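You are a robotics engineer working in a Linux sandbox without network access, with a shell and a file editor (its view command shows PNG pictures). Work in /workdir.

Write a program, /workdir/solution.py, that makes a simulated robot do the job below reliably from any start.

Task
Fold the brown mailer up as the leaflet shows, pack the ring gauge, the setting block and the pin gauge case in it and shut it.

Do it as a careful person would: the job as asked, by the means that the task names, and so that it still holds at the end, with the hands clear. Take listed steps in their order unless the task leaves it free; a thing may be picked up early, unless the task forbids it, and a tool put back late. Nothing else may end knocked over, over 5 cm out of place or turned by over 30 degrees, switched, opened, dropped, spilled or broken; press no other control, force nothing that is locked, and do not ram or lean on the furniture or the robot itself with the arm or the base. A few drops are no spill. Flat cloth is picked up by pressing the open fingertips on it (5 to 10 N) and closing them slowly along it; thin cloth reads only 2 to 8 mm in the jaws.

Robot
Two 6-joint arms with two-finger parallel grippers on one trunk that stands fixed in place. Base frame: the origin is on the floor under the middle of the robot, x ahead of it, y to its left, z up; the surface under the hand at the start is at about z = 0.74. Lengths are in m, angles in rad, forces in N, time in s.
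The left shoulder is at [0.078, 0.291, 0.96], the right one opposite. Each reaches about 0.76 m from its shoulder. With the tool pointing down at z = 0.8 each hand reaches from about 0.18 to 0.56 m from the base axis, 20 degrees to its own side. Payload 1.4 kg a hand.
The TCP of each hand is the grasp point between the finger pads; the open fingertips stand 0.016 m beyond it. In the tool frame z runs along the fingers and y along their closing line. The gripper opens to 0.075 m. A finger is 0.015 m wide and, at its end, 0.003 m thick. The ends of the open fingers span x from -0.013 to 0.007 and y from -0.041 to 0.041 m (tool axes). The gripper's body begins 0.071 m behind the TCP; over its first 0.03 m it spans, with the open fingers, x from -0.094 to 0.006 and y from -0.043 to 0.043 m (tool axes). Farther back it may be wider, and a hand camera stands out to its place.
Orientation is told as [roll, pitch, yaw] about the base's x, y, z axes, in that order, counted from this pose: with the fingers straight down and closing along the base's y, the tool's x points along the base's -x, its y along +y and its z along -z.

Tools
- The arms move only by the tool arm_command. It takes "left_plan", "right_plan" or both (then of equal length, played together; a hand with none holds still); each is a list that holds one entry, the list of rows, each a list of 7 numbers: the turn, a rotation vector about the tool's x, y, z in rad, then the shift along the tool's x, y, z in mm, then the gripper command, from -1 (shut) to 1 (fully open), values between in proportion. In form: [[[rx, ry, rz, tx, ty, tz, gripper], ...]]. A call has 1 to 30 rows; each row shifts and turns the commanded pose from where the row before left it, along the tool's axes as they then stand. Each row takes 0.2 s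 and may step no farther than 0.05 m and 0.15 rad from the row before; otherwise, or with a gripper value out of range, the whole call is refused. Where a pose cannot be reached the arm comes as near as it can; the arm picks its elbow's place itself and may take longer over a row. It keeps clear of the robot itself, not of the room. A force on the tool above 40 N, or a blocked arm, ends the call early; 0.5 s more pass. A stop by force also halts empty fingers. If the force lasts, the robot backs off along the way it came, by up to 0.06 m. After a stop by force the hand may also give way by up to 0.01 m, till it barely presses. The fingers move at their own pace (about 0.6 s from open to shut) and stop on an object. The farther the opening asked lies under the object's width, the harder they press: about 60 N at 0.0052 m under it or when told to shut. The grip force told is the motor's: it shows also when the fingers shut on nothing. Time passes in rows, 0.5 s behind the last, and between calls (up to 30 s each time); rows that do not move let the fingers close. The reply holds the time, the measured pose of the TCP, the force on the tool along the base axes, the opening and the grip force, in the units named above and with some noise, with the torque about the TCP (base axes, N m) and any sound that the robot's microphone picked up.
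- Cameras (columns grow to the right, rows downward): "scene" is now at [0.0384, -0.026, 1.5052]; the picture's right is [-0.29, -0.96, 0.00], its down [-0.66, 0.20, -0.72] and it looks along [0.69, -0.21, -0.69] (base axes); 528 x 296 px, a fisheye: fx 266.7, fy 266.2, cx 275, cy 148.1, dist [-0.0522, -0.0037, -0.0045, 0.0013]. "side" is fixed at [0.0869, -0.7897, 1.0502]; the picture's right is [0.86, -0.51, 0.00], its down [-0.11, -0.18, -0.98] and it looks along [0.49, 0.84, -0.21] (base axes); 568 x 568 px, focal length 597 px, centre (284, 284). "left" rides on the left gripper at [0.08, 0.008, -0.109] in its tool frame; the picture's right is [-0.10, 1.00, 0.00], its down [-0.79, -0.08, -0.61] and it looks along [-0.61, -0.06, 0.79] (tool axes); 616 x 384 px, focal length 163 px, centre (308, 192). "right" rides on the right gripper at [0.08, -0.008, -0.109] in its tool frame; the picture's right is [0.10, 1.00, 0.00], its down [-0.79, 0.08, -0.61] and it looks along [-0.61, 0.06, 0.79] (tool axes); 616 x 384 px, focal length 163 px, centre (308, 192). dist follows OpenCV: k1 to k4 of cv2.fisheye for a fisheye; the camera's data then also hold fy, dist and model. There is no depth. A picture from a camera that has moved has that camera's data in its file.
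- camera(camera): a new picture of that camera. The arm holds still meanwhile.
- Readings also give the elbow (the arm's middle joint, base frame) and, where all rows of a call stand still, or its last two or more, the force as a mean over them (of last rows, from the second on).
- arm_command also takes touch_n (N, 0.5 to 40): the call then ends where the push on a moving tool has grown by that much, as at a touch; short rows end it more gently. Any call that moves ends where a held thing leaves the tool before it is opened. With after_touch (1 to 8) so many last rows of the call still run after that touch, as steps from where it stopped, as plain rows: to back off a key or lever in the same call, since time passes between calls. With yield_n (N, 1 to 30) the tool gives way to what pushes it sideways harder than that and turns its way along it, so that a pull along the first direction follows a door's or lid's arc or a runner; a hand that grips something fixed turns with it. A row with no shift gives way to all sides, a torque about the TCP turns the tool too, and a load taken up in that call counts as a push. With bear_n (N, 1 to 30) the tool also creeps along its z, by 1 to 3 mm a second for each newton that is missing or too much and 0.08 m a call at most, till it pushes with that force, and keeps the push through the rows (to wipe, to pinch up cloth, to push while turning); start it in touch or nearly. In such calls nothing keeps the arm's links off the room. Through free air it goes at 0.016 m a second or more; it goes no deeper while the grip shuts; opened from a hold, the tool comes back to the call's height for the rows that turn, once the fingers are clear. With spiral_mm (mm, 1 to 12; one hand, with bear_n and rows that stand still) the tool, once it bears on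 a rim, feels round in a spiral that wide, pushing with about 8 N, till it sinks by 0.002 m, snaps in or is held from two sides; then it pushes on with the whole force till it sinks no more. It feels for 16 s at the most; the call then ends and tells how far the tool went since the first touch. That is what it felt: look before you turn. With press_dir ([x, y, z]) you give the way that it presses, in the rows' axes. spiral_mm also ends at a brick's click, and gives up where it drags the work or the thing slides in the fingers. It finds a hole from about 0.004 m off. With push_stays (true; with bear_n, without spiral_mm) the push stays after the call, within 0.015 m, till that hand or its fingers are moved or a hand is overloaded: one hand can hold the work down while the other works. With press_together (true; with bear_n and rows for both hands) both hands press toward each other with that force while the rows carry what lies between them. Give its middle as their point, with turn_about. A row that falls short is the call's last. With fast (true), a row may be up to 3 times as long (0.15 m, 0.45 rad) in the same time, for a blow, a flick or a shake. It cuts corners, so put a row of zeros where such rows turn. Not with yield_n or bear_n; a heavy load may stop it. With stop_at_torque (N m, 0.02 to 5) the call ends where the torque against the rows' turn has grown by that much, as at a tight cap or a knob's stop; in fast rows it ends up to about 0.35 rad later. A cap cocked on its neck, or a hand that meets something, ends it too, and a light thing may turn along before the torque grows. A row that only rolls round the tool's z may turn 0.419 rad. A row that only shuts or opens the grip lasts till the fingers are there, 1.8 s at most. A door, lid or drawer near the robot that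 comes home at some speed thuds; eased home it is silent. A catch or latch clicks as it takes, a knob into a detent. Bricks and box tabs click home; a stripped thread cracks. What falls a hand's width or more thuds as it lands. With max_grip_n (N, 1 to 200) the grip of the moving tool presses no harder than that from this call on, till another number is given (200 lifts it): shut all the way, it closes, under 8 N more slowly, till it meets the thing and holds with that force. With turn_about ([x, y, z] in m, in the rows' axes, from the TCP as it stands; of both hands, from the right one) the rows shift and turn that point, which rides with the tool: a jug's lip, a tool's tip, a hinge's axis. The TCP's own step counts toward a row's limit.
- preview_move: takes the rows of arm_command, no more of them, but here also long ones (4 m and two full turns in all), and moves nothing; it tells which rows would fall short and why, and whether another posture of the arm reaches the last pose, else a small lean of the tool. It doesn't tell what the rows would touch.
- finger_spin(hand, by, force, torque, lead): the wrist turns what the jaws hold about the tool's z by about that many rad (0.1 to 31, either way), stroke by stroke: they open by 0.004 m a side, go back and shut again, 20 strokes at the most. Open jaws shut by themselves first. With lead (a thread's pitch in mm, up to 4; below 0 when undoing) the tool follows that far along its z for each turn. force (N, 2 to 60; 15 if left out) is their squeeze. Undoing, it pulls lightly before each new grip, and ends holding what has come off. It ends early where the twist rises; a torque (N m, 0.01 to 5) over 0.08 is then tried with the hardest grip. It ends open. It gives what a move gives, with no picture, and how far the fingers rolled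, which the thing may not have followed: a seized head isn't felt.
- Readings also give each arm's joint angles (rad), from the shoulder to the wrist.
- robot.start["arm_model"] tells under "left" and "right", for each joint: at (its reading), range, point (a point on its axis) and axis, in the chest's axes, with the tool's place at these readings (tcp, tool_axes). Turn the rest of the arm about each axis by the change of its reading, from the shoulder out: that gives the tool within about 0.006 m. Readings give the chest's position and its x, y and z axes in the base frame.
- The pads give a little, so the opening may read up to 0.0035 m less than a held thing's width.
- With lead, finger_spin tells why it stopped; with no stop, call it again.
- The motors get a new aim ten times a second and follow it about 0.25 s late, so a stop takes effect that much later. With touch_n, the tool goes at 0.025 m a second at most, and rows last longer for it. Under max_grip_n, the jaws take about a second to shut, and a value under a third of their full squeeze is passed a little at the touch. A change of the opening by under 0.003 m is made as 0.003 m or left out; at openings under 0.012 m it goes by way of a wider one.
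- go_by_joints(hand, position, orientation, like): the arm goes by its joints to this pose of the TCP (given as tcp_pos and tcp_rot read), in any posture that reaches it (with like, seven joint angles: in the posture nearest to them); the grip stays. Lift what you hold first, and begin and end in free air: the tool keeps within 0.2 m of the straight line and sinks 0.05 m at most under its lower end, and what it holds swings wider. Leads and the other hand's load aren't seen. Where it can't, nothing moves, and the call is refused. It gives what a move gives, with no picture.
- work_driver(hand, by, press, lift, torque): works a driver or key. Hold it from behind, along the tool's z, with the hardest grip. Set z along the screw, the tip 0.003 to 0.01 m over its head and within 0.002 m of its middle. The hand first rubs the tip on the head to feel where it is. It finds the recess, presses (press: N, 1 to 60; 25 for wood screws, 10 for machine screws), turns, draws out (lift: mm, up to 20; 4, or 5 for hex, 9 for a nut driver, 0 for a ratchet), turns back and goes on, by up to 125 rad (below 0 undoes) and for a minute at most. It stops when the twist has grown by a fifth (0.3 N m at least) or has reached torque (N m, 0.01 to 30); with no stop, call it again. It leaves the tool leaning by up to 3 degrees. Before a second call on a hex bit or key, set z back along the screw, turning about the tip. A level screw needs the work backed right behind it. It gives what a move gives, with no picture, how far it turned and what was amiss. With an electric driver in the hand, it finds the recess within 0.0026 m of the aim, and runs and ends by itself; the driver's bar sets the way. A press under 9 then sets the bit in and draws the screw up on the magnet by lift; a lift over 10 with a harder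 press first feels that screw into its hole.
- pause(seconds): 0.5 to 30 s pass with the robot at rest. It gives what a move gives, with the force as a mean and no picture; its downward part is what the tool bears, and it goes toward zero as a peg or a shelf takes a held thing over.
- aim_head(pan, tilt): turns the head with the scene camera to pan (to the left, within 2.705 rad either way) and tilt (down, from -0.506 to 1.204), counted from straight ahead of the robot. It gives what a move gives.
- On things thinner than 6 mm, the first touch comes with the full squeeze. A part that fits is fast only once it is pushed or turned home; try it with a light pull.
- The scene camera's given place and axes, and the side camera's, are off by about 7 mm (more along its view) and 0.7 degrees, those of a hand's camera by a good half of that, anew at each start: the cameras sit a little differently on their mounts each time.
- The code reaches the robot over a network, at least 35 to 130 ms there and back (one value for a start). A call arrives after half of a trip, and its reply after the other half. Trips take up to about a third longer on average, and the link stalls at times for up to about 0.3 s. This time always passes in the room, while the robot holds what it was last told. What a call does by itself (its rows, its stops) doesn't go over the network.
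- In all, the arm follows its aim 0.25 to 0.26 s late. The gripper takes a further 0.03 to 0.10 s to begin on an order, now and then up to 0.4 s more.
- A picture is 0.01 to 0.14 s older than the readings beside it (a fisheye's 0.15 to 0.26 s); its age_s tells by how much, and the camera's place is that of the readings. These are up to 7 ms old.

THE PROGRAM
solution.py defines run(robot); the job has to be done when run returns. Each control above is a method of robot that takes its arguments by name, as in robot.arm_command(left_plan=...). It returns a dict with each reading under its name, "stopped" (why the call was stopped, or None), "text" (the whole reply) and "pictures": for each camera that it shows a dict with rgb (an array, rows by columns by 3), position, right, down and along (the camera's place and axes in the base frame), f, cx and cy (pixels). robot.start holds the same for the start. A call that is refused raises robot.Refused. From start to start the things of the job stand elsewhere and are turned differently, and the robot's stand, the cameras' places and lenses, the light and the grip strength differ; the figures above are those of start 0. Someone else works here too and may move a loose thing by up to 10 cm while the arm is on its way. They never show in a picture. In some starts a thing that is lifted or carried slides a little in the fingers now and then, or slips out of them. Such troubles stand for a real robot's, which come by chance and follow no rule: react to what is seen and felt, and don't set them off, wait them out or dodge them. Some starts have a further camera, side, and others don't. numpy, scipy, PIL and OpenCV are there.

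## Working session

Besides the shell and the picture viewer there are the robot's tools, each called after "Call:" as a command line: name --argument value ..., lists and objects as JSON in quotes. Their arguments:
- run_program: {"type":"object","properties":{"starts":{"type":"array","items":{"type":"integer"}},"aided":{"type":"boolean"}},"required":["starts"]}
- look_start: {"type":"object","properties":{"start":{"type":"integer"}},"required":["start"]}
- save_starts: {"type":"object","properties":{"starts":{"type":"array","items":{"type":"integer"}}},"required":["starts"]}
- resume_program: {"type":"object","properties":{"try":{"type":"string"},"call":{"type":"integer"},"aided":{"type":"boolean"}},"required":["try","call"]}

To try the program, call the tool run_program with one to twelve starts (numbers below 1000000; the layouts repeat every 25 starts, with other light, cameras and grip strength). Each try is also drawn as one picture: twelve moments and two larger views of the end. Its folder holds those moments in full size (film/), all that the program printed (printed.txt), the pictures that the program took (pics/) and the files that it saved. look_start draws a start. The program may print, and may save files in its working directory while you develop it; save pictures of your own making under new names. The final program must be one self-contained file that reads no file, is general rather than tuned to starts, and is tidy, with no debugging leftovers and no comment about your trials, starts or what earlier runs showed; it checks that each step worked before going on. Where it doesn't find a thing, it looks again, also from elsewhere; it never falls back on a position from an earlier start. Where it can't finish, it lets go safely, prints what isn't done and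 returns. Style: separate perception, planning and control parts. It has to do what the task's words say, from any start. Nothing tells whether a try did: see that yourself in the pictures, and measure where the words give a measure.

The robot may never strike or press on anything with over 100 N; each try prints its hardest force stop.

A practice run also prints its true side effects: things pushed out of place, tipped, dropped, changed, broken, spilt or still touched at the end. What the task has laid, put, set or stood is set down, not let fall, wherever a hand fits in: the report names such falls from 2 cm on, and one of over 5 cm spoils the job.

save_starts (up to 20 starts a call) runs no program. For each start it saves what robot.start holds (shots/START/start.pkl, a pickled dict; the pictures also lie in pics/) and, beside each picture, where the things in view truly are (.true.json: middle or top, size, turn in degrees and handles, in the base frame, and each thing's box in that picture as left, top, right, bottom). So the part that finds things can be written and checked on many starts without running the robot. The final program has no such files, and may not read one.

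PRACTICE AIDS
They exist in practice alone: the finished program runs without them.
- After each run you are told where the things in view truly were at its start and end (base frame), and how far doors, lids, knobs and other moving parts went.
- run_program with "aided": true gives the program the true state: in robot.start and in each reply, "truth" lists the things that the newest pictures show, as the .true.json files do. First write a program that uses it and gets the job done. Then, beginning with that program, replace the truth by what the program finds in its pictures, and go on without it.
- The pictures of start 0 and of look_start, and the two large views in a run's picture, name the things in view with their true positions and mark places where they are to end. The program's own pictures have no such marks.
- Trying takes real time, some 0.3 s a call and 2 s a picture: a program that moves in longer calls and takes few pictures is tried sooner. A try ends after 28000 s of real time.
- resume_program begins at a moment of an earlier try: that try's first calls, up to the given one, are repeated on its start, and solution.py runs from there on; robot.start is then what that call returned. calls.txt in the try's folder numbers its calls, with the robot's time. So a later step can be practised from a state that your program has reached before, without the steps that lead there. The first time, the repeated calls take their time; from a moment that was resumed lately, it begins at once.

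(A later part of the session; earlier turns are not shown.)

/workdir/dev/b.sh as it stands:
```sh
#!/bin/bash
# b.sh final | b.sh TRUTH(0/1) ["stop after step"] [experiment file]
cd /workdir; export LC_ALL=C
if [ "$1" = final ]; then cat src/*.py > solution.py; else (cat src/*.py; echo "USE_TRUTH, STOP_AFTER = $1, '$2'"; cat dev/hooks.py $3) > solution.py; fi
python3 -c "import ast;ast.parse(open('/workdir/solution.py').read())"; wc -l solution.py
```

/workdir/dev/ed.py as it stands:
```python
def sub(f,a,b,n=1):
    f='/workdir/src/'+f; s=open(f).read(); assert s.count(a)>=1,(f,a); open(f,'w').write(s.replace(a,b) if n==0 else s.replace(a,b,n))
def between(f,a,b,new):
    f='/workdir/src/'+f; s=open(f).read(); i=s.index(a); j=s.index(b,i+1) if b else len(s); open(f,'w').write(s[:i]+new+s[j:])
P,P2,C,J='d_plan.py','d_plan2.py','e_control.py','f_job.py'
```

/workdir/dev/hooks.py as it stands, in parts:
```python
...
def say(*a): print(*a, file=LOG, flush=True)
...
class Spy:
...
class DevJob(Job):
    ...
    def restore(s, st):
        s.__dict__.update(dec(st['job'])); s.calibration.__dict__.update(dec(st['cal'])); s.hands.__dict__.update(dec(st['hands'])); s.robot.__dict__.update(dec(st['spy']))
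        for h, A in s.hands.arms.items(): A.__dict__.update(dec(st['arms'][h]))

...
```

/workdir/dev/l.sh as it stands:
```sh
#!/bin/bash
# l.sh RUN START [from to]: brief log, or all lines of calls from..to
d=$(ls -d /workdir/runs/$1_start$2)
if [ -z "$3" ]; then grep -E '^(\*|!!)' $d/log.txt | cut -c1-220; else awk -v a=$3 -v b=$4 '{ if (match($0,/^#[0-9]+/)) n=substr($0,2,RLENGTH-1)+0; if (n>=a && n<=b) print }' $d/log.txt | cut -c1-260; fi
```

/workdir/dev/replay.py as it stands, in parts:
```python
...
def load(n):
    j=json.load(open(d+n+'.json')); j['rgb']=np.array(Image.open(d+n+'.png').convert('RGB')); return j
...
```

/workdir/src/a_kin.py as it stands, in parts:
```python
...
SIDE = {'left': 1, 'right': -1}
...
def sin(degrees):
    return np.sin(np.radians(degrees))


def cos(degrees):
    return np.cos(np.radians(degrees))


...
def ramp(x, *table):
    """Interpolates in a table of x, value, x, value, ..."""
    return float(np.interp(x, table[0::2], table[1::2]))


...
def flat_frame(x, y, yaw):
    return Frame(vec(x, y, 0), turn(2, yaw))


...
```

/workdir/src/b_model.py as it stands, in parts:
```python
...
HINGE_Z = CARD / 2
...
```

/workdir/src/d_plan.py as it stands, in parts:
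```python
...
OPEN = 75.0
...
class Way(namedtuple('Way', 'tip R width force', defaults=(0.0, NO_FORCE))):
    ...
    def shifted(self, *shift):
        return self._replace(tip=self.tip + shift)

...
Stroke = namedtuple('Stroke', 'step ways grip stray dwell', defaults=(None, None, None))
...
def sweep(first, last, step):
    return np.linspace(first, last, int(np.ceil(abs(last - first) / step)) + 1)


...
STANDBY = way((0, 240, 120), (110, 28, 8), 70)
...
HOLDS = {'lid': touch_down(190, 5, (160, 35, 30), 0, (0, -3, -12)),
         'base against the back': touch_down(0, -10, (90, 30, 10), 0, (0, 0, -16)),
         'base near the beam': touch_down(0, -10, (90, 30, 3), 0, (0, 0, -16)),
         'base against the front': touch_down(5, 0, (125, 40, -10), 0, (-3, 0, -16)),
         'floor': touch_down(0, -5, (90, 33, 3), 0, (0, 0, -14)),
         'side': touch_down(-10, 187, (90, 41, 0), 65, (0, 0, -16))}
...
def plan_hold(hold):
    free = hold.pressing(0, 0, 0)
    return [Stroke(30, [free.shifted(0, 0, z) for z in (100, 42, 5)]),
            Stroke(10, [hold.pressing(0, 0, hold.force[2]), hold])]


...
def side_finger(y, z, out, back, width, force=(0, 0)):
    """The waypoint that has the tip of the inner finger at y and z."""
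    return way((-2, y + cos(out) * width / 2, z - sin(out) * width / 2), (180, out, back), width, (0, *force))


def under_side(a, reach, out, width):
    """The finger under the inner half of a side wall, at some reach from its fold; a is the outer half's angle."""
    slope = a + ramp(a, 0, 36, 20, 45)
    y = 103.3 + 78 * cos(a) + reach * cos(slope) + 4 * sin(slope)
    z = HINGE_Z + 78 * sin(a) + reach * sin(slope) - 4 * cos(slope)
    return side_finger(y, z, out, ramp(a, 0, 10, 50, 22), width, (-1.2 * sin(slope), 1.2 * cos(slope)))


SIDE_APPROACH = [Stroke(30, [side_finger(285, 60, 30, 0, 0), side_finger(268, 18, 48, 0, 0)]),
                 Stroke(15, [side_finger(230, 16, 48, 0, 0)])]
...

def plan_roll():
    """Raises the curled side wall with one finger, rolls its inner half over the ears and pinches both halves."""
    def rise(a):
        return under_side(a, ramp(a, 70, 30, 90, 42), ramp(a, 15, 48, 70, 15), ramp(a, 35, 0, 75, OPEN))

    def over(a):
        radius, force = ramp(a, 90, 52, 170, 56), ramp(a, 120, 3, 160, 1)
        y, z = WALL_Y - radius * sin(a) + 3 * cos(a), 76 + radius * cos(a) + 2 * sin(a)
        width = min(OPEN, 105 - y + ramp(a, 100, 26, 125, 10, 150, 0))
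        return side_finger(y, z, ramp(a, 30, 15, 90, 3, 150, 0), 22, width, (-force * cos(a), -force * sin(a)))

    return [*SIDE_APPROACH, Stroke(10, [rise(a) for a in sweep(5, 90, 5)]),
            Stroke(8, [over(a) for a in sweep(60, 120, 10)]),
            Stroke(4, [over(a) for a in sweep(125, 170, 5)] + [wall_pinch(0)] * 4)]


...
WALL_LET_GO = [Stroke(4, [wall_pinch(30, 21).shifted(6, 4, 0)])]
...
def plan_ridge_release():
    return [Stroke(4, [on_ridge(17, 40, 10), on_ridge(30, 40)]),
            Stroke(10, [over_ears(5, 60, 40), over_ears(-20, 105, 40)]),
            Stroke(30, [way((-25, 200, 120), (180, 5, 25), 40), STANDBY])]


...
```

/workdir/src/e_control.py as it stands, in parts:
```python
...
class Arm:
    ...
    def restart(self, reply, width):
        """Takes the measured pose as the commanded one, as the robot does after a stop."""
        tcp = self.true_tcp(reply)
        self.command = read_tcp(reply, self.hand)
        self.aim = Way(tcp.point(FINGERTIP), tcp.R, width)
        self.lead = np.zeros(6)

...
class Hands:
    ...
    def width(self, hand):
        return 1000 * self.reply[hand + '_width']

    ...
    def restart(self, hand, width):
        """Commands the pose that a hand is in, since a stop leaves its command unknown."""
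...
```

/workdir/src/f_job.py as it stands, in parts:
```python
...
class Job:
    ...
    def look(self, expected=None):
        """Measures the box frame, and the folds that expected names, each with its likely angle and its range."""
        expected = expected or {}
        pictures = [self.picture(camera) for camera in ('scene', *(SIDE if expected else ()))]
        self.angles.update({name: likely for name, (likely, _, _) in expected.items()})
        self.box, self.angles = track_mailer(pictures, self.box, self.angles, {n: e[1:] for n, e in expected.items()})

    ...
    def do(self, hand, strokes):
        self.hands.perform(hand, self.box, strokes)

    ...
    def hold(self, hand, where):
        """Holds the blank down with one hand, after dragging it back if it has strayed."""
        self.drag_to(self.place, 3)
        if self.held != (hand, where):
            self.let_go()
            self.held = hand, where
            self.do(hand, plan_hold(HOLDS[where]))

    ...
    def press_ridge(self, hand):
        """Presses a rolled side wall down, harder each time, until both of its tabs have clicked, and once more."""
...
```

```bash
cd /workdir; cat runs/128_start105/log.txt | cut -c1-220 | head -90
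```

```text
#3 | r7 (-10 -187 7) e(-6 1 -1) F(-4 1 15) w64   >> Ro=-0.0 Rt=-0.5
#4 | l15 (-2 268 18) e(-2 -1 -2) F(-2 -1 1) w0   >> Rt=-0.6 Lfe=93.1 Lbe=92.9
#5 | l3 (-2 230 16) e(-3 -1 -2) F(2 1 -1) w0
#6 | l26 (-2 113 102) e(-3 -4 -2) F(-2 2 -1) w75   >> Lt=4.8 Li=42.9 Ri=0.7
#7 | l12 (-2 85 50) e(-12 17 -15) F(-2 3 0) w66 a(4 3 0)   >> F=85.7
#8 | l17 (6 100 18) e(-7 1 -5) F(0 -2 2) w2   >> F=85.4 Li=42.8 Ro=0.0 Lfe=89.1 Lbe=88.9 box=(383 -81 0)
#9 | l4 (12 104 21) e(-4 4 -7) F(0 0 -1) w30   >> Ro=-0.0
#10 | l11 (-20 98 105) e(-5 3 -5) F(0 2 -2) w40
#11 | l16 (0 240 120) e(-1 0 -2) F(-3 1 -1) w70
* look #14 3s box (383 -81 0) err(2 0 2) B=91/0? Lid=-16/0? Lfe=98/89 Lo=2/0 Lt=12/5 Li=31/43
#15 | r10 (-13 -187 57) e(2 1 4) F(-2 1 -1) w64   >> Ro=0.0 Rt=-0.5 Ri=0.5
#16 | r7 (0 -240 120) e(4 -1 3) F(1 1 -2) w70
* look #17 1s box (383 -81 0) err(1 1 1) B=91/0? Lid=-16/0? Lfe=98/89 Li=31/43
#18 | r13 (0 5 12) e(-3 1 -4) F(-1 0 1) w0   >> B=80.9 Lid=-20.9
#19 | r6 (0 5 7) e(-5 -2 -2) F(-1 -2 23) w0   >> Ro=0.1
#20 | l15 (-2 268 18) e(-1 -2 -1) F(-3 -2 2) w0   >> Ro=0.0
#21 | l3 (-2 230 16) e(-6 -3 -2) F(3 1 -1) w0
#22 | l8 (-2 191 22) e(-3 0 2) F(2 1 -2) w0   >> Lo=5.6 Lt=6.9 Li=47.3
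#23 | l4 (-2 185 37) e(-2 0 0) F(2 1 -3) w0   >> Lo=13.8 Lt=7.8 Li=50.3
#24 | l4 (-2 178 51) e(0 0 -1) F(2 2 0) w0   >> Lo=12.1 Lt=11.3 Li=71.4
#25 | l4 (-2 168 63) e(0 -1 2) F(3 1 -2) w0   >> Lo=10.3 Lt=13.3 Li=84.1
#26 | l4 (-2 156 73) e(-2 0 0) F(1 1 -2) w0   >> Lo=10.6 Lt=14.4 Li=90.1
#27 | l4 (-2 143 82) e(-1 0 0) F(-1 2 -1) w0   >> Lo=13.2 Lt=14.8 Li=94.7
#28 | l4 (-2 129 87) e(-2 -4 2) F(1 0 -2) w0   >> Lo=0.3 Lt=4.2 Li=49.1
#29 | l2 (-2 121 89) e(-1 -5 4) F(-1 0 -1) w0
#30 | l2 (-2 129 87) e(-2 -3 2) F(3 -1 0) w0
#31 | l2 (-2 143 82) e(-5 -2 -3) F(-2 0 2) w0
#32 | l2 (-2 156 73) e(-5 -3 -2) F(2 0 1) w0   >> Lt=4.3
#33 | l2 (-2 168 63) e(-2 -2 1) F(-3 0 1) w0
#34 | l2 (-2 178 51) e(1 -3 3) F(0 0 2) w0
#35 | l2 (-2 185 37) e(1 -2 3) F(-2 0 3) w0   >> Lo=0.0 Lt=3.9 Li=42.3
#36 | l8 (-2 275 35) e(-1 0 -1) F(-3 -2 1) w0   >> Lt=3.4 Li=37.6
#37 | l15 (0 280 120) e(0 -2 0) F(4 0 0) w70
#38 | r9 (0 5 57) e(-1 1 0) F(0 0 -2) w0   >> Rw=-1.2 Lid=-20.8
#39 | r11 (0 -240 120) e(-1 0 -4) F(1 0 0) w70   >> Ri=0.4
* look #40 1s box (383 -81 0) err(1 2 2) B=91/81 Lfe=98/89 Lt=12/3
#41 | r9 (-10 -187 12) e(-2 2 -3) F(1 1 1) w67
#42 | r7 (-10 -187 7) e(-3 1 -1) F(0 -1 21) w67   >> Ro=-0.0 Ri=0.6 box=(384 -82 0)
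* look #45 2s box (384 -82 0) err(0 2 2) B=91/81? Lfe=98/89? Lo=0/0 Lt=12/3 Li=30/38
#46 | l15 (-2 268 18) e(-3 1 -3) F(-4 -1 2) w0   >> Rt=-0.6 Ri=0.7
#47 | l3 (-2 230 16) e(-5 -1 -2) F(2 1 -3) w0
#48 | l9 (-2 193 54) e(-3 -1 1) F(2 0 -2) w0   >> Lo=6.4 Lt=7.1 Li=57.4 Ro=2.0 box=(384 -82 0)t2
#49 | l4 (-2 174 79) e(1 -2 2) F(-1 1 -1) w10   >> Lo=10.8 Lt=11.7 Li=80.0 Ro=1.6 Rt=-0.7 Ri=0.8
#50 | l4 (-2 160 91) e(0 -3 4) F(-3 2 0) w46   >> Lo=8.4 Lt=10.1 Li=73.6 Ro=0.8 Rt=-0.8 Ri=0.9 box=(384 -82 0)t1
#51 | l5 (-2 136 100) e(0 0 -2) F(-3 2 -1) w75   >> Lo=9.1 Lt=10.8 Li=77.3
#52 | l4 (-2 113 102) e(-3 0 -4) F(-2 1 0) w75   >> Lo=0.5 Lt=4.5 Li=49.4 Ro=-0.0 box=(384 -82 0)
#53 | l12 (-2 85 50) e(-11 16 -13) F(0 1 2) w66 a(3 2 0)   >> Li=49.1
#54 | l17 (6 100 18) e(-7 0 -7) F(0 -2 1) w2   >> Rt=-0.7 Ri=0.8 Lfe=88.3 Lbe=88.0
#55 | l4 (12 104 21) e(-6 6 -9) F(-2 0 -1) w30   >> Rt=-0.8 Ri=0.9 Lfe=88.5 Lbe=88.2
#56 | l7 (38 110 28) e(-3 0 -1) F(2 -1 -1) w36   >> Lw=2.2
#57 | l8 (38 110 17) e(-7 4 -8) F(0 2 14) w36   >> Lfe=89.3 Lbe=87.5 B=80.3
#58 | l15 (38 110 17) e(-2 -10 -6) F(-2 -1 11) w2   >> Lo=0.1 Lt=4.6 Li=48.7 Lfe=93.3 Lbe=91.1 B=80.0 box=(383 -81 0)
#59 | l7 (38 110 17) e(-3 -9 -7) F(-2 0 15) w2   >> Lbe=91.4 B=80.1
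#60 | l17 (38 110 17) e(-3 -6 -7) F(-3 0 17) w16   >> Rfe=88.2 Lfe=88.1 Lbe=93.1 B=80.2
#61 | l8 (38 110 17) e(-4 -8 -8) F(-5 0 23) w2   >> Lo=0.2 Lfe=91.4 Lbe=92.4 B=80.5 box=(384 -82 0)
#62 | l17 (38 110 17) e(-3 -4 -8) F(-4 1 23) w16   >> Lfe=81.6
#63 | l8 (38 110 17) e(-4 -6 -11) F(-3 -1 27) w2   >> Lfe=92.1 Lbe=92.3 B=80.8
#64 | l17 (38 110 17) e(-2 -1 -11) F(-2 -2 24) w15   >> Li=48.5 Ro=-0.7 Rt=-0.3 Lfe=88.3 Lbe=90.8
#65 | l8 (38 110 17) e(-3 -4 -13) F(-4 0 24) w2   >> Lo=0.3 Li=48.4 Ro=-0.0 Rt=-0.6 Ri=0.7 Lfe=91.5 Lbe=92.1 B=80.6 box=(384 -81 0)
#66 | l17 (38 110 17) e(-3 0 -12) F(-3 0 26) w16   >> Lo=0.4 Rt=-0.7 Ri=0.8 Lfe=87.4 Lbe=92.2
#67 | l8 (38 110 17) e(-3 -4 -14) F(-5 0 27) w2   >> Rt=-0.8 Lfe=91.9 Lbe=92.5 B=81.0
#68 | l17 (38 110 17) e(-2 1 -13) F(-3 0 27) w16   >> Ri=0.9 Lfe=84.9
#69 | l8 (38 110 17) e(-2 -4 -14) F(-3 -1 25) w2   >> Rbe=88.3 Rt=-0.7 Ri=0.8 Lfe=92.0 Lbe=92.6
#70 | l17 (38 110 17) e(-2 1 -13) F(-2 -2 26) w16   >> Rt=-0.8 Ri=0.9 Lfe=86.0 Lbe=92.7
#71 | l8 (38 110 17) e(-1 -4 -14) F(-4 0 28) w2   >> Lo=0.3 Ri=0.8 Lfe=92.1 B=81.3
#72 | l17 (38 110 17) e(-1 1 -13) F(-4 0 27) w16   >> Ri=0.9 Lfe=86.8
#73 | l8 (38 110 17) e(0 -4 -14) F(-5 0 28) w2 a(0 -3 1)   >> Lfe=92.4 Lbe=93.1 B=81.8
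#74 | l17 (38 110 17) e(0 0 -13) F(-1 -1 27) w16 a(1 -3 1)   >> Lfe=86.5 B=81.7
#75 | l8 (38 110 17) e(0 -4 -14) F(-3 -1 28) w2 a(0 -3 2)   >> Lfe=93.2 Lbe=93.6 B=82.1
#76 | l17 (38 110 17) e(0 1 -13) F(-4 0 28) w16 a(1 -3 1)   >> Lfe=88.8 Lbe=93.1
#77 | l8 (38 110 17) e(1 -4 -14) F(-3 0 28) w2 a(0 -3 1)   >> Lfe=93.2 Lbe=93.3 B=82.5
#78 | l17 (38 110 17) e(1 -1 -13) F(-2 -1 27) w16 a(1 -3 1)   >> Lo=0.2 Li=48.3 Lfe=85.8 Lbe=93.1 B=82.4
#79 | l8 (38 110 17) e(2 -4 -14) F(-3 -1 26) w2 a(0 -3 2)   >> Lfe=93.3 Lbe=93.5 B=82.6
#80 | l17 (38 110 17) e(3 2 -14) F(-1 -1 27) w15 a(1 -3 1)   >> Li=48.2 Ro=-0.7 Rt=-0.3 Lfe=86.9 Lbe=89.7 B=82.4
#81 | l8 (38 110 17) e(3 1 -14) F(0 -2 27) w8 a(1 -3 1)   >> Ro=-0.6 Lfe=88.2 Lbe=85.6 B=81.9
#82 | l17 (38 110 17) e(4 2 -14) F(1 -3 28) w15 a(2 -3 1)   >> Lo=0.1 Li=48.0 Ro=-0.5 Rt=-0.4 Ri=0.8 Lfe=87.5 Lbe=89.3 B=81.2 box=(384 -80 0)
#83 | l8 (38 110 17) e(3 1 -14) F(-2 -1 28) w8 a(2 -3 1)   >> Lo=0.2 Rt=-0.3 Lfe=88.3 Lbe=86.2 B=81.1
#84 | l17 (38 110 17) e(4 2 -14) F(-1 0 28) w14 a(2 -4 1)   >> Ro=-0.6 Lfe=86.9 Lbe=90.2 B=80.7
#85 | l8 (38 110 17) e(4 -2 -14) F(-2 0 26) w3 a(1 -4 1)   >> Lo=0.3 Ro=-0.0 Rt=-0.6 Ri=0.6 Lfe=91.1 Lbe=92.0 B=79.9
#86 | l17 (38 110 17) e(4 3 -15) F(0 -1 28) w15 a(2 -4 1)   >> Lo=0.2 Li=47.9 Ro=-0.7 Rt=-0.3 Ri=0.9 Lfe=88.6 Lbe=92.8 B=79.8
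#87 | l12 (38 110 30) e(0 2 -2) F(0 1 -3) w40   >> Lo=0.3 Li=47.8 Ro=-0.0 Rt=-0.8 Lfe=80.3 Lbe=87.2
#88 | l11 (-20 98 105) e(-1 -2 0) F(1 0 -2) w40   >> F=85.8
#89 | l16 (0 240 120) e(0 -1 -1) F(-1 0 0) w71   >> Rw=-1.1
* look #92 2s box (384 -80 0) err(0 3 2) B=91/80? Lfe=98/80 Lo=3/0 Lt=98/5 Li=90/48
* end {'front': 85.8, 'left outer': 0.3, 'left ridge': 4.6, 'left inner': 47.8, 'left wing': 2.2, 'right front ear': 88.2, 'right back ear': 88.3, 'right outer': -0.0, 'right ridge': -0.8, 'right inner': 0.9, 'right wing
```

```bash
cd /workdir; dev/l.sh 126 105 | sed -n 1,80p | cut -c1-200
```

```text
* == find the mailer (resume at 0; 0 s real)
* blank (336 -161 16) bench (204 656 -780 420) places (321 -80 0) (375 -80 0) offsets (0 -2 2 -5 -2 -2) (0 0 0 -1 1 4)
* == clear the gauges out of the way (resume at 43; 73 s real)
* locate pin gauge case (276 -492 23) err (3 -1 3)
* locate setting block (564 184 52) err (-3 2 -4)
* locate ring gauge (268 137 0) err (-2 -1 81)
* locate setting block (578 240 -12) err (-4 0 -6)
* locate ring gauge (352 278 0) err (-5 -2 24)
* look #82 1s box (336 -161 16) err(2 0 0)
* == raise the back wall (resume at 82; 139 s real)
* look #86 2s box (336 -144 13) err(2 0 0)
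* look #88 1s box (331 -121 8) err(3 0 0)
* look #90 1s box (327 -101 4) err(2 -1 1)
* look #92 1s box (320 -80 0) err(3 -1 1)
* look #95 1s box (320 -80 0) err(3 -1 1)
* look #107 3s box (321 -80 0) err(1 -1 1) Lw=14/17
* look #110 1s box (321 -79 0) err(2 -1 1)
!! #115 ['stopped in row 3 (right hand): the force on the tool passed its limit at 40 N (the readings are from after the stop); the commanded pose is ']
* PRINT Trying again: a move fell short: stopped in row 3 (right hand): the force on the tool passed its limit at 40 N (the readings are from after the stop); the commanded pose is now the measured on
* look #127 4s box (319 -80 -1) err(3 -1 1) B=0/0? Lid=-1/0? Lw=16/17?
* look #139 3s box (321 -80 -3) err(1 -1 1) B=33/34 Lid=-1/2? Lw=20/24?
* look #142 1s box (321 -80 -3) err(0 -1 1)
* look #153 3s box (321 -80 -3) err(1 0 1) B=56/60? Lid=-1/1?
* == raise the front wall (resume at 153; 406 s real)
* look #156 1s box (321 -80 -3) err(1 0 1)
* look #160 1s box (342 -81 -2) err(1 -2 0)
* look #162 1s box (367 -79 -1) err(2 -1 1)
* look #164 1s box (370 -80 -1) err(2 1 1)
* look #167 1s box (370 -80 -1) err(1 0 1)
* look #170 2s box (370 -80 -1) err(2 1 1) B=53/60?
* look #184 3s box (377 -82 2) err(-1 1 1) F=43/39
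* look #187 1s box (377 -82 2) err(-2 2 1)
* look #199 2s box (380 -81 1) err(-1 2 1) F=75/78?
* == crease the back wall (resume at 199; 504 s real)
* look #213 2s box (377 -80 2) err(-2 4 1) B=88/86? Lid=0/2? Lbe=0/-12 Lw=18/18 Rbe=0/-12
* == fold the ears in (resume at 213; 557 s real)
* look #224 3s box (377 -80 2) err(-1 1 1) B=65/66? Lbe=95/92? Rbe=0/-12
* look #235 2s box (377 -80 2) err(-1 0 1) F=67/68? Lfe=98/93 Rbe=0/-12
* look #238 1s box (377 -80 2) err(-1 0 1) Rbe=0/-12
* look #251 2s box (377 -81 2) err(0 2 0) B=63/56? Rbe=92/92
* look #262 2s box (377 -81 2) err(1 2 0) F=66/68? Rfe=96/94
* == stand the back wall upright (resume at 262; 712 s real)
* look #281 2s box (377 -82 1) err(0 2 1) F=82/86 B=90/92
* == bend the lid out of the way (resume at 281; 766 s real)
* look #292 2s box (387 -79 -4) err(0 0 0) B=91/92 Lid=-16/-17 Lw=6/2? Rfe=96/87
* == lock the left side wall (resume at 292; 809 s real)
* look #298 2s box (387 -79 -4) err(0 -1 1) F=80/85? B=82/83? Lid=-14/-17? Rfe=96/87
* look #308 2s box (387 -79 -4) err(-1 2 0) Lt=10/24 Li=20/6 Rfe=96/87
!! #316 ['heard: click, click']
* look #327 2s box (388 -77 -4) err(-5 -1 2) Lfe=98/90 Lo=85/90 Lt=97/94 Li=90/85 Rfe=96/87
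* == lock the right side wall (resume at 327; 900 s real)
* look #333 1s box (389 -76 -4) err(-2 -1 2) Rfe=96/87
* look #341 3s box (389 -76 -4) err(-2 0 2) Rfe=96/87? Rt=12/28 Ri=22/4
!! #352 ['heard: click, click']
* look #360 3s box (390 -75 -3) err(-2 2 1) Ro=90/90? Rt=97/92 Ri=90/87?
* == press the left side wall home (resume at 360; 1030 s real)
* == pack the setting block (resume at 372; 1092 s real)
* look #376 1s box (391 -76 -3) err(-3 2 1)
* locate setting block (578 241 -12) err (-4 0 -6)
* tray scene setting block (-8 2 3) true (-4 0 -179)
* locate setting block (380 -72 1) err (-7 4 3)
* == pack the ring gauge (resume at 399; 1144 s real)
* locate ring gauge (352 278 0) err (-5 -2 24)
* tray scene ring gauge (4 51 2) true (-2 50 -23)
* locate ring gauge (394 -23 0) err (2 3 26)
* == pack the pin gauge case (resume at 421; 1183 s real)
* locate pin gauge case (278 -492 19) err (5 -1 -1)
* tray scene pin gauge case (1 -52 2) true (-5 -49 1)
* locate pin gauge case (387 -125 0) err (4 -1 2)
* == fold the left wing in (resume at 444; 1221 s real)
* look #448 3s box (391 -76 -3) err(-2 2 1) Lid=-11/-15? T=-2/0?
* look #454 3s box (392 -76 -2) err(-4 2 0) Lid=-4/-7 T=14/12
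* look #463 3s box (391 -77 -2) err(-3 2 0) Lid=-10/-12 T=14/4
* == fold the right wing in (resume at 463; 1272 s real)
* look #474 3s box (390 -78 -2) err(-3 0 0) Lid=-10/-13 T=14/4 Rw=104/101
* == fold the tuck flap (resume at 474; 1318 s real)
* look #479 3s box (389 -78 -3) err(-2 1 1) Lid=-7/-12 T=113/114
* look #490 3s box (390 -79 -2) err(-3 2 2) Lw=84/82
* == shut the lid (resume at 490; 1372 s real)
!! #493 ['stopped in row 7 (right hand): the held thing left the tool; the commanded pose is now the measured one']
```

```bash
cd /workdir; grep -h -E '\(6 -?100 18\)' runs/1[12]*_start*/log.txt | grep -oE ' w[0-9]+' | sort | uniq -c; grep -l -E '\(6 -?100 18\).* w[0-6]( |$)' runs/1[012]*_start*/log.txt; diff <(cat src/*.py) dev/final_125.py
```

```text
      2  w2
      1  w29
      1  w41
     47  w8
     21  w9
runs/102_start0/log.txt
runs/106_start1/log.txt
runs/106_start7/log.txt
runs/128_start105/log.txt
777d776
<          'floor': touch_down(0, -5, (90, 33, 3), 0, (0, 0, -14)),
1054,1077d1052
< def side_finger(y, z, out, back, width, force=(0, 0)):
<     """The waypoint that has the tip of the inner finger at y and z."""
<     return way((-2, y + cos(out) * width / 2, z - sin(out) * width / 2), (180, out, back), width, (0, *force))
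< 
< 
< def under_side(a, reach, out, width):
<     """The finger under the inner half of a side wall, at some reach from its fold; a is the outer half's angle."""
<     slope = a + ramp(a, 0, 36, 20, 45)
<     y = 103.3 + 78 * cos(a) + reach * cos(slope) + 4 * sin(slope)
<     z = HINGE_Z + 78 * sin(a) + reach * sin(slope) - 4 * cos(slope)
<     return side_finger(y, z, out, ramp(a, 0, 10, 50, 22), width, (-1.2 * sin(slope), 1.2 * cos(slope)))
< 
< 
< SIDE_APPROACH = [Stroke(30, [side_finger(285, 60, 30, 0, 0), side_finger(268, 18, 48, 0, 0)]),
<                  Stroke(15, [side_finger(230, 16, 48, 0, 0)])]
< 
< 
< def plan_side_crease():
<     """Lifts a side wall close to its fold, which creases even a stiff foot. The base has to be held down."""
<     rise = [under_side(a, 12, ramp(a, 20, 54, 75, 40), 0) for a in sweep(5, 75, 5)]
<     return [*SIDE_APPROACH, Stroke(7, rise), Stroke(12, rise[:2:-1] + [side_finger(275, 35, 45, 5, 0)]),
<             Stroke(30, [side_finger(295, 100, 30, 5, 0), STANDBY.shifted(0, 40, 0)])]
< 
< 
1079a1055,1057
>     def finger(y, z, out, back, width, force=(0, 0)):
>         return way((-2, y + cos(out) * width / 2, z - sin(out) * width / 2), (180, out, back), width, (0, *force))
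> 
1081c1059,1063
<         return under_side(a, ramp(a, 70, 30, 90, 42), ramp(a, 15, 48, 70, 15), ramp(a, 35, 0, 75, OPEN))
---
>         slope, reach = a + ramp(a, 0, 36, 20, 45), ramp(a, 70, 30, 90, 42)
>         y = 103.3 + 78 * cos(a) + reach * cos(slope) + 4 * sin(slope)
>         z = HINGE_Z + 78 * sin(a) + reach * sin(slope) - 4 * cos(slope)
>         return finger(y, z, ramp(a, 15, 48, 70, 15), ramp(a, 0, 10, 50, 22), ramp(a, 35, 0, 75, OPEN),
>                       (-1.2 * sin(slope), 1.2 * cos(slope)))
1087,1096c1069
<         return side_finger(y, z, ramp(a, 30, 15, 90, 3, 150, 0), 22, width, (-force * cos(a), -force * sin(a)))
< 
<     return [*SIDE_APPROACH, Stroke(10, [rise(a) for a in sweep(5, 90, 5)]),
<             Stroke(8, [over(a) for a in sweep(60, 120, 10)]),
<             Stroke(4, [over(a) for a in sweep(125, 170, 5)] + [wall_pinch(0)] * 4)]
< 
< 
< def wall_pinch(width, z=18):
<     return way((6, WALL_Y, z), (180, 0, 24), width)
< 
---
>         return finger(y, z, ramp(a, 30, 15, 90, 3, 150, 0), 22, width, (-force * cos(a), -force * sin(a)))
1098c1071,1076
< WALL_LET_GO = [Stroke(4, [wall_pinch(30, 21).shifted(6, 4, 0)])]
---
>     def pinch(width, z=18):
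>         return way((6, WALL_Y, z), (180, 0, 24), width)
>     return [Stroke(30, [finger(285, 60, 30, 0, 0), finger(268, 18, 48, 0, 0)]), Stroke(15, [finger(230, 16, 48, 0, 0)]),
>             Stroke(10, [rise(a) for a in sweep(5, 90, 5)]), Stroke(8, [over(a) for a in sweep(60, 120, 10)]),
>             Stroke(4, [over(a) for a in sweep(125, 170, 5)] + [pinch(0)] * 4),
>             Stroke(4, [pinch(30, 21).shifted(6, 4, 0)])]
```

```bash
cd /workdir; PYTHONPATH=dev python3 - <<'EOF'
from ed import *
between(P, 'def under_side(a, reach, out, width):', 'def plan_roll():', '''SIDE_APPROACH = [Stroke(30, [side_finger(285, 60, 30, 0, 0), side_finger(268, 18, 48, 0, 0)]),
                 Stroke(15, [side_finger(230, 16, 48, 0, 0)])]


def plan_side_crease():
    """Slides shut fingers under the outer half of a side wall and lifts it, which creases even a stiff foot."""
    def under(a, force):
        y, z = 103.3 + 66 * cos(a) + 4 * sin(a), HINGE_Z + 66 * sin(a) - 4 * cos(a)
        return side_finger(y, z, ramp(a, 25, 56, 70, 42), 4, 0, (-force * sin(a), force * cos(a)))
    slide = [side_finger(y, 4, 56, 0, 0, (-inward, -2)) for y, inward in ((212, 0), (188, 2), (170, 3))]
    return [*SIDE_APPROACH, Stroke(6, slide), Stroke(6, [under(a, 2) for a in sweep(10, 70, 5)]),
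            Stroke(12, [under(a, 0) for a in sweep(60, 15, 9)] + [side_finger(275, 30, 48, 4, 0)]),
            Stroke(30, [side_finger(295, 100, 30, 4, 0), STANDBY.shifted(0, 40, 0)])]


''')
sub(P, '''        return under_side(a, ramp(a, 70, 30, 90, 42), ramp(a, 15, 48, 70, 15), ramp(a, 35, 0, 75, OPEN))
''', '''        slope, reach = a + ramp(a, 0, 36, 20, 45), ramp(a, 70, 30, 90, 42)
        y = 103.3 + 78 * cos(a) + reach * cos(slope) + 4 * sin(slope)
        z = HINGE_Z + 78 * sin(a) + reach * sin(slope) - 4 * cos(slope)
        return side_finger(y, z, ramp(a, 15, 48, 70, 15), ramp(a, 0, 10, 50, 22), ramp(a, 35, 0, 75, OPEN),
                           (-1.2 * sin(slope), 1.2 * cos(slope)))
''')
EOF
sed -n '/^def side_finger/,/^WALL_LET_GO/p' src/d_plan.py
cat > dev/x_roll.py <<'EOF'
FINE = True
def start_job(robot, marks, done, box, **angles):
    spy = Spy(robot); job = DevJob(spy)
    st = [s for s in pickle.load(open(marks, 'rb')) if s['done'] == done][-1]
    job.restore(st); spy.shown = {}; spy.n = 0; spy.when = {}; spy.ang = {}; job.step_name = 'x'
    job.box = flat_frame(*box); job.angles.update(angles); job.held = None
    for hand in SIDE: job.hands.restart(hand, job.hands.width(hand))
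    return job
def slow(job, hand, strokes, n=2):
    for st in strokes:
        for i in range(0, len(st.ways), n):
            job.do(hand, [st._replace(ways=st.ways[i:i + n])])
def run(robot):
    job = start_job(robot, '/workdir/runs/126_start105/marks.pkl', 'bend the lid out of the way', (383, -81, 1.2), **{'left inner': 22, 'left ridge': 9})
    job.held = 'right', 'side'
    job.do('right', plan_hold(HOLDS['side'])[1:])
    job.do('left', plan_roll()); job.do('left', WALL_LET_GO + plan_ridge_release()[1:])
    job.look({'left outer': (0, 0, 95), 'left ridge': (10, 0, 60), 'left inner': (30, 0, 70)})
    job.hold('right', 'floor')
    c = plan_side_crease(); job.do('left', c[:2]); slow(job, 'left', c[2:3], 1); slow(job, 'left', c[3:4], 2); job.do('left', c[4:])
    job.hold('right', 'side')
    job.look({'left outer': (25, 0, 95), 'left ridge': (10, 0, 60), 'left inner': (30, 0, 70)})
    r = plan_roll(); job.do('left', r[:2]); slow(job, 'left', r[2:3], 4); job.do('left', r[3:]); job.hands.clicks = 0
    if job.hands.width('left') > 6:
        job.do('left', WALL_LET_GO); job.press_ridge('left')
        job.look({'left outer': (90, 0, 95), 'left ridge': (90, 0, 100), 'left inner': (90, 0, 120)})
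    say('* end', job.robot.ang)
EOF
dev/b.sh 0 "" dev/x_roll.py
```

```text
def side_finger(y, z, out, back, width, force=(0, 0)):
    """The waypoint that has the tip of the inner finger at y and z."""
    return way((-2, y + cos(out) * width / 2, z - sin(out) * width / 2), (180, out, back), width, (0, *force))


SIDE_APPROACH = [Stroke(30, [side_finger(285, 60, 30, 0, 0), side_finger(268, 18, 48, 0, 0)]),
                 Stroke(15, [side_finger(230, 16, 48, 0, 0)])]


def plan_side_crease():
    """Slides shut fingers under the outer half of a side wall and lifts it, which creases even a stiff foot."""
    def under(a, force):
        y, z = 103.3 + 66 * cos(a) + 4 * sin(a), HINGE_Z + 66 * sin(a) - 4 * cos(a)
        return side_finger(y, z, ramp(a, 25, 56, 70, 42), 4, 0, (-force * sin(a), force * cos(a)))
    slide = [side_finger(y, 4, 56, 0, 0, (-inward, -2)) for y, inward in ((212, 0), (188, 2), (170, 3))]
    return [*SIDE_APPROACH, Stroke(6, slide), Stroke(6, [under(a, 2) for a in sweep(10, 70, 5)]),
            Stroke(12, [under(a, 0) for a in sweep(60, 15, 9)] + [side_finger(275, 30, 48, 4, 0)]),
            Stroke(30, [side_finger(295, 100, 30, 4, 0), STANDBY.shifted(0, 40, 0)])]


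def plan_roll():
    """Raises the curled side wall with one finger, rolls its inner half over the ears and pinches both halves."""
    def rise(a):
        slope, reach = a + ramp(a, 0, 36, 20, 45), ramp(a, 70, 30, 90, 42)
        y = 103.3 + 78 * cos(a) + reach * cos(slope) + 4 * sin(slope)
        z = HINGE_Z + 78 * sin(a) + reach * sin(slope) - 4 * cos(slope)
        return side_finger(y, z, ramp(a, 15, 48, 70, 15), ramp(a, 0, 10, 50, 22), ramp(a, 35, 0, 75, OPEN),
                           (-1.2 * sin(slope), 1.2 * cos(slope)))

    def over(a):
        radius, force = ramp(a, 90, 52, 170, 56), ramp(a, 120, 3, 160, 1)
        y, z = WALL_Y - radius * sin(a) + 3 * cos(a), 76 + radius * cos(a) + 2 * sin(a)
        width = min(OPEN, 105 - y + ramp(a, 100, 26, 125, 10, 150, 0))
        return side_finger(y, z, ramp(a, 30, 15, 90, 3, 150, 0), 22, width, (-force * cos(a), -force * sin(a)))

    return [*SIDE_APPROACH, Stroke(10, [rise(a) for a in sweep(5, 90, 5)]),
            Stroke(8, [over(a) for a in sweep(60, 120, 10)]),
            Stroke(4, [over(a) for a in sweep(125, 170, 5)] + [wall_pinch(0)] * 4)]


def wall_pinch(width, z=18):
    return way((6, WALL_Y, z), (180, 0, 24), width)


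WALL_LET_GO = [Stroke(4, [wall_pinch(30, 21).shifted(6, 4, 0)])]
2227 solution.py
```

Call:
resume_program --try "125_start105" --call 308 --aided true

```text
start 105: the program ran to its end; ended at 810 s after 68 calls; force stops 0; side effects: mailer right inner is still touched; picture: runs/129_start105/film.png
truly, at the start (base frame, m): brown mailer middle [0.328, -0.159, 0.741], turned -73.0 degrees; ring gauge middle [0.256, 0.138, 0.748], turned -80.0 degrees; brown mailer inside top [0.331, -0.158, 0.743], turned -73.0 degrees; setting block middle [0.552, 0.188, 0.748], turned -123.0 degrees; pin gauge case middle [0.271, -0.491, 0.748], turned 21.0 degrees; brown mailer left inner wall middle [0.265, 0.051, 0.741], turned to 0.0 degrees (shut 90.0, open 0.0); brown mailer left wall top middle [0.276, 0.014, 0.741], turned to 0.0 degrees (shut 90.0, open 0.0); brown mailer left outer wall middle [0.288, -0.025, 0.741], turned to -0.0 degrees (shut 90.0, open 0.0); brown mailer right front ear middle [0.271, -0.309, 0.741], turned to -0.0 degrees (shut 90.0, open 0.0); brown mailer right outer wall middle [0.367, -0.293, 0.741], turned to 0.0 degrees (shut 90.0, open 0.0); brown mailer front wall middle [0.234, -0.187, 0.741], turned to 0.0 degrees (shut 90.0, open 0.0); brown mailer right wall top middle [0.379, -0.331, 0.741], turned to 0.0 degrees (shut 90.0, open 0.0); brown mailer left front ear middle [0.199, -0.064, 0.741], turned to -0.0 degrees (shut 90.0, open 0.0); brown mailer left back ear middle [0.384, -0.009, 0.741], turned to 0.0 degrees (shut 90.0, open 0.0); brown mailer right inner wall middle [0.39, -0.369, 0.741], turned to 0.0 degrees (shut 90.0, open 0.0); brown mailer right back ear middle [0.457, -0.254, 0.741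], turned to 0.0 degrees (shut 90.0, open 0.0)
truly, at the end (base frame, m): brown mailer middle [0.374, -0.076, 0.742], turned -89.0 degrees; ring gauge middle [0.331, 0.284, 0.748], turned -23.0 degrees; brown mailer inside top [0.378, -0.076, 0.743], turned -89.0 degrees; setting block middle [0.574, 0.245, 0.748], turned 175.0 degrees; pin gauge case middle [0.271, -0.491, 0.748], turned 21.0 degrees; brown mailer right wall top middle [0.377, -0.256, 0.741], turned to -0.4 degrees (shut 90.0, open 0.0); brown mailer right inner wall middle [0.377, -0.295, 0.741], turned to 0.8 degrees (shut 90.0, open 0.0); brown mailer right outer wall middle [0.376, -0.216, 0.742], turned to -0.5 degrees (shut 90.0, open 0.0); brown mailer right front ear middle [0.341, -0.177, 0.778], turned to 88.2 degrees (shut 90.0, open 0.0); brown mailer right back ear middle [0.411, -0.176, 0.778], turned to 88.4 degrees (shut 90.0, open 0.0); brown mailer left wall top middle [0.373, 0.024, 0.814], turned to 94.5 degrees (shut 90.0, open 0.0); brown mailer left lid wing middle [0.46, 0.045, 0.87], turned to 2.2 degrees (shut 90.0, open 0.0); brown mailer right lid wing middle [0.464, -0.194, 0.87], turned to -1.2 degrees (shut 90.0, open 0.0); brown mailer left outer wall middle [0.373, 0.027, 0.778], turned to 89.6 degrees (shut 90.0, open 0.0); brown mailer left front ear middle [0.338, 0.024, 0.778], turned to 89.5 degrees (shut 90.0, open 0.0); brown mailer left inner wall middle [0.373, 0.02, 0.778], turned to 85.0 degrees (shut 90.0, open 0.0)
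truly, parts that move: brown mailer left inner wall turns from 90 (shut) to 0 (open) degrees: 0 at the start, 0 to 125.3 on the way, 85 at the end; brown mailer left wall top turns from 90 (shut) to 0 (open) degrees: 0 at the start, 0 to 94.5 on the way, 94.5 at the end; brown mailer left outer wall turns from 90 (shut) to 0 (open) degrees: -0 at the start, -0 to 90.4 on the way, 89.6 at the end; brown mailer right front ear turns from 90 (shut) to 0 (open) degrees: -0 at the start, -0 to 88.3 on the way, 88.2 at the end; brown mailer right outer wall turns from 90 (shut) to 0 (open) degrees: 0 at the start, -5.7 to 0.1 on the way, -0.5 at the end; brown mailer front wall turns from 90 (shut) to 0 (open) degrees: 0 at the start, 0 to 85.8 on the way, 85.3 at the end; brown mailer right wall top turns from 90 (shut) to 0 (open) degrees: 0 at the start, -0.8 to 1.7 on the way, -0.4 at the end; brown mailer left front ear turns from 90 (shut) to 0 (open) degrees: -0 at the start, -0 to 93.1 on the way, 89.5 at the end
```

```bash
cd /workdir; sed -n '17,70p' runs/129_start105/log.txt | cut -c1-200
```

```text
#21 | l3 (-2 230 16) e(-6 -2 -2) F(2 0 0) w0
#22 | l4 (-2 212 4) e(-6 5 -2) F(-2 2 4) w0
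#23 | l4 (-2 188 4) e(-4 -1 -2) F(0 1 0) w0   >> F=85.2 Lo=1.8 Lt=3.9
#24 | l3 (-2 170 4) e(-2 5 -1) F(0 5 5) w0   >> Lo=5.0 Lt=5.7 Li=42.5
#25 | l3 (-2 168 15) e(-3 1 1) F(2 2 -2) w0   >> Lo=16.4 Li=41.9
#26 | l2 (-2 165 26) e(-3 1 1) F(2 2 -3) w0   >> Lo=25.4
#27 | l2 (-2 160 36) e(-3 -1 3) F(0 2 -3) w0   >> Lo=35.5 Li=41.8
#28 | l2 (-2 153 45) e(-2 -2 4) F(2 1 -3) w0   >> Lo=45.7
#29 | l2 (-2 144 53) e(-2 -4 4) F(1 1 -3) w0   >> Lo=56.1 Li=41.7
#30 | l2 (-2 135 60) e(-2 -4 2) F(0 1 -2) w0   >> Lo=64.9
#31 | l1 (-2 130 62) e(-2 -4 2) F(1 1 -2) w0   >> Lo=70.4
#32 | l16 (-2 275 30) e(1 1 1) F(1 0 -1) w0   >> Lo=31.3 Li=41.5
#33 | l15 (0 280 120) e(-1 -1 0) F(2 1 0) w70   >> Lfe=88.5
#34 | r9 (0 5 57) e(0 2 1) F(0 0 -1) w0
#35 | r11 (0 -240 120) e(-4 -1 2) F(-4 2 0) w70   >> Rw=-1.2
* look #36 1s box (383 -81 0) err(2 0 1) B=91/80 Lfe=98/88 Lo=3/31 Li=30/42
#37 | r9 (-10 -187 12) e(-3 2 -3) F(-1 -1 2) w67
#38 | r7 (-10 -187 7) e(-4 0 -1) F(0 -2 20) w67   >> Lo=31.2 Ro=-0.0 Rt=-0.5 Ri=0.6
* look #41 2s box (383 -81 0) err(2 2 2) B=91/80? Lfe=98/88? Lo=35/31 Lt=12/6 Li=30/42
#42 | l15 (-2 268 18) e(-4 -1 -2) F(-2 -1 2) w0   >> box=(384 -82 0)
#43 | l3 (-2 230 16) e(-6 -2 -2) F(2 1 -2) w0   >> Lt=5.6
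#44 | l9 (-2 193 54) e(-5 -5 3) F(4 0 -2) w0
#45 | l4 (-2 174 79) e(0 -5 4) F(-1 1 -2) w10   >> Lo=41.5 Lt=5.8 Li=42.2 Rt=-0.6 Ri=0.7
#46 | l4 (-2 160 91) e(0 -4 6) F(-2 3 0) w47   >> Lo=56.2 Lt=7.3 Li=49.0
#47 | l5 (-2 136 100) e(-1 -1 -2) F(-2 2 1) w75   >> Lo=68.5 Lt=9.7 Li=61.8
#48 | l4 (-2 113 102) e(-2 0 -3) F(-3 3 1) w75   >> Lo=78.6 Lt=9.9 Li=61.7
#49 | l12 (-2 85 50) e(-6 9 -7) F(-2 2 3) w66   >> Lo=89.4 Lt=14.7 Li=125.3 Rt=-0.7 Ri=0.8 Lfe=90.0 Lbe=89.4
#50 | l17 (6 100 18) e(-11 -1 6) F(-3 -1 6) w8   >> F=85.3 Lo=90.4 Lt=56.5 Li=122.9 Lfe=89.9 Lbe=90.0
#51 | l4 (12 104 21) e(-4 -6 4) F(-3 0 1) w30   >> Lo=90.3 Lt=46.8 Li=121.3 Lfe=90.0 Lbe=89.9
#52 | l7 (38 110 28) e(-5 -11 1) F(2 -4 -1) w36   >> Lt=44.3 Li=122.3 B=81.6
#53 | l8 (38 110 17) e(-3 -9 5) F(-1 0 16) w36   >> Lo=89.9 Lt=55.4 Li=113.1 Lbe=89.6 B=81.8
#54 | l15 (38 110 17) e(-3 -11 4) F(-4 5 19) w9   >> Lo=90.3 Lt=65.9 Li=114.0 Rt=-0.8 Lbe=90.0 B=82.6
#55 | l7 (38 110 17) e(-3 -10 4) F(-4 4 24) w9   >> B=82.7
#56 | l17 (38 110 17) e(-3 -11 4) F(-1 -1 22) w16   >> Lo=89.7 Lt=70.0 Li=107.0 Ro=-1.4 Rt=0.1 Ri=1.0 Lfe=89.5 Lbe=89.6 B=82.9 box=(384 -81 0)
#57 | l8 (38 110 17) e(-6 -6 -2) F(-2 0 28) w9   >> Lo=90.3 Lt=69.9 Li=110.1 Ro=-0.0 Rt=-0.8 Ri=0.9 Lfe=90.0 Lbe=90.0 B=83.1
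#58 | l17 (38 110 17) e(-5 -7 -2) F(-1 -1 27) w16   >> Lo=89.8 Lt=69.8 Li=108.8 Rfe=88.2 Ro=-1.9 Rt=0.4 Ri=1.1 Lfe=89.6 Lbe=89.6 box=(384 -81 0)t1
#59 | l8 (38 110 17) e(-6 -4 -2) F(-4 4 32) w9   >> Lo=90.3 Lt=71.3 Ro=-0.0 Rt=-0.8 Ri=0.9 Lfe=90.0 Lbe=90.0 box=(384 -81 0)
#60 | l17 (38 110 17) e(-6 -6 -4) F(-2 -2 29) w16   >> Lo=89.8 Lt=90.5 Li=89.9 Ro=-3.1 Rt=1.1 Ri=1.3 Lfe=89.6 Lbe=89.5 B=84.4 box=(384 -81 0)t1
!! #60 ['heard: click, click']
#61 | l8 (38 110 17) e(-6 -4 -4) F(-2 0 33) w9   >> Lo=90.3 Lt=93.1 Li=87.3 Ro=-0.0 Rt=-0.8 Ri=0.9 Lfe=89.9 Lbe=89.9 B=87.5 box=(384 -81 0)
#62 | l17 (38 110 17) e(-6 -4 -5) F(-1 -2 32) w16   >> Lo=89.6 Lt=94.4 Li=85.9 Ro=-5.7 Rt=1.7 Ri=2.5 Lfe=89.5 Lbe=89.5 B=87.8 box=(385 -81 0)t2
#63 | l11 (38 110 30) e(-6 -1 -2) F(-1 1 -3) w40   >> Lt=94.5 Li=85.0 Ro=-0.6 Rt=-0.4 Ri=0.9 box=(384 -79 0)
#64 | l11 (-20 98 105) e(-3 1 -1) F(2 -1 -2) w40   >> Lw=2.2
#65 | l16 (0 240 120) e(-1 0 -2) F(-3 0 0) w70   >> Ro=-0.5 Ri=0.8
* look #68 2s box (384 -79 0) err(10 3 0) Lfe=98/90 Lo=84/90 Lt=97/94 Li=90/85
* end {'front': 85.3, 'left outer': 89.6, 'left ridge': 94.5, 'left inner': 85.0, 'left wing': 2.2, 'right front ear': 88.2, 'right back ear': 88.4, 'right outer': -0.5, 'right ridge': -0.4, 'right in
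```

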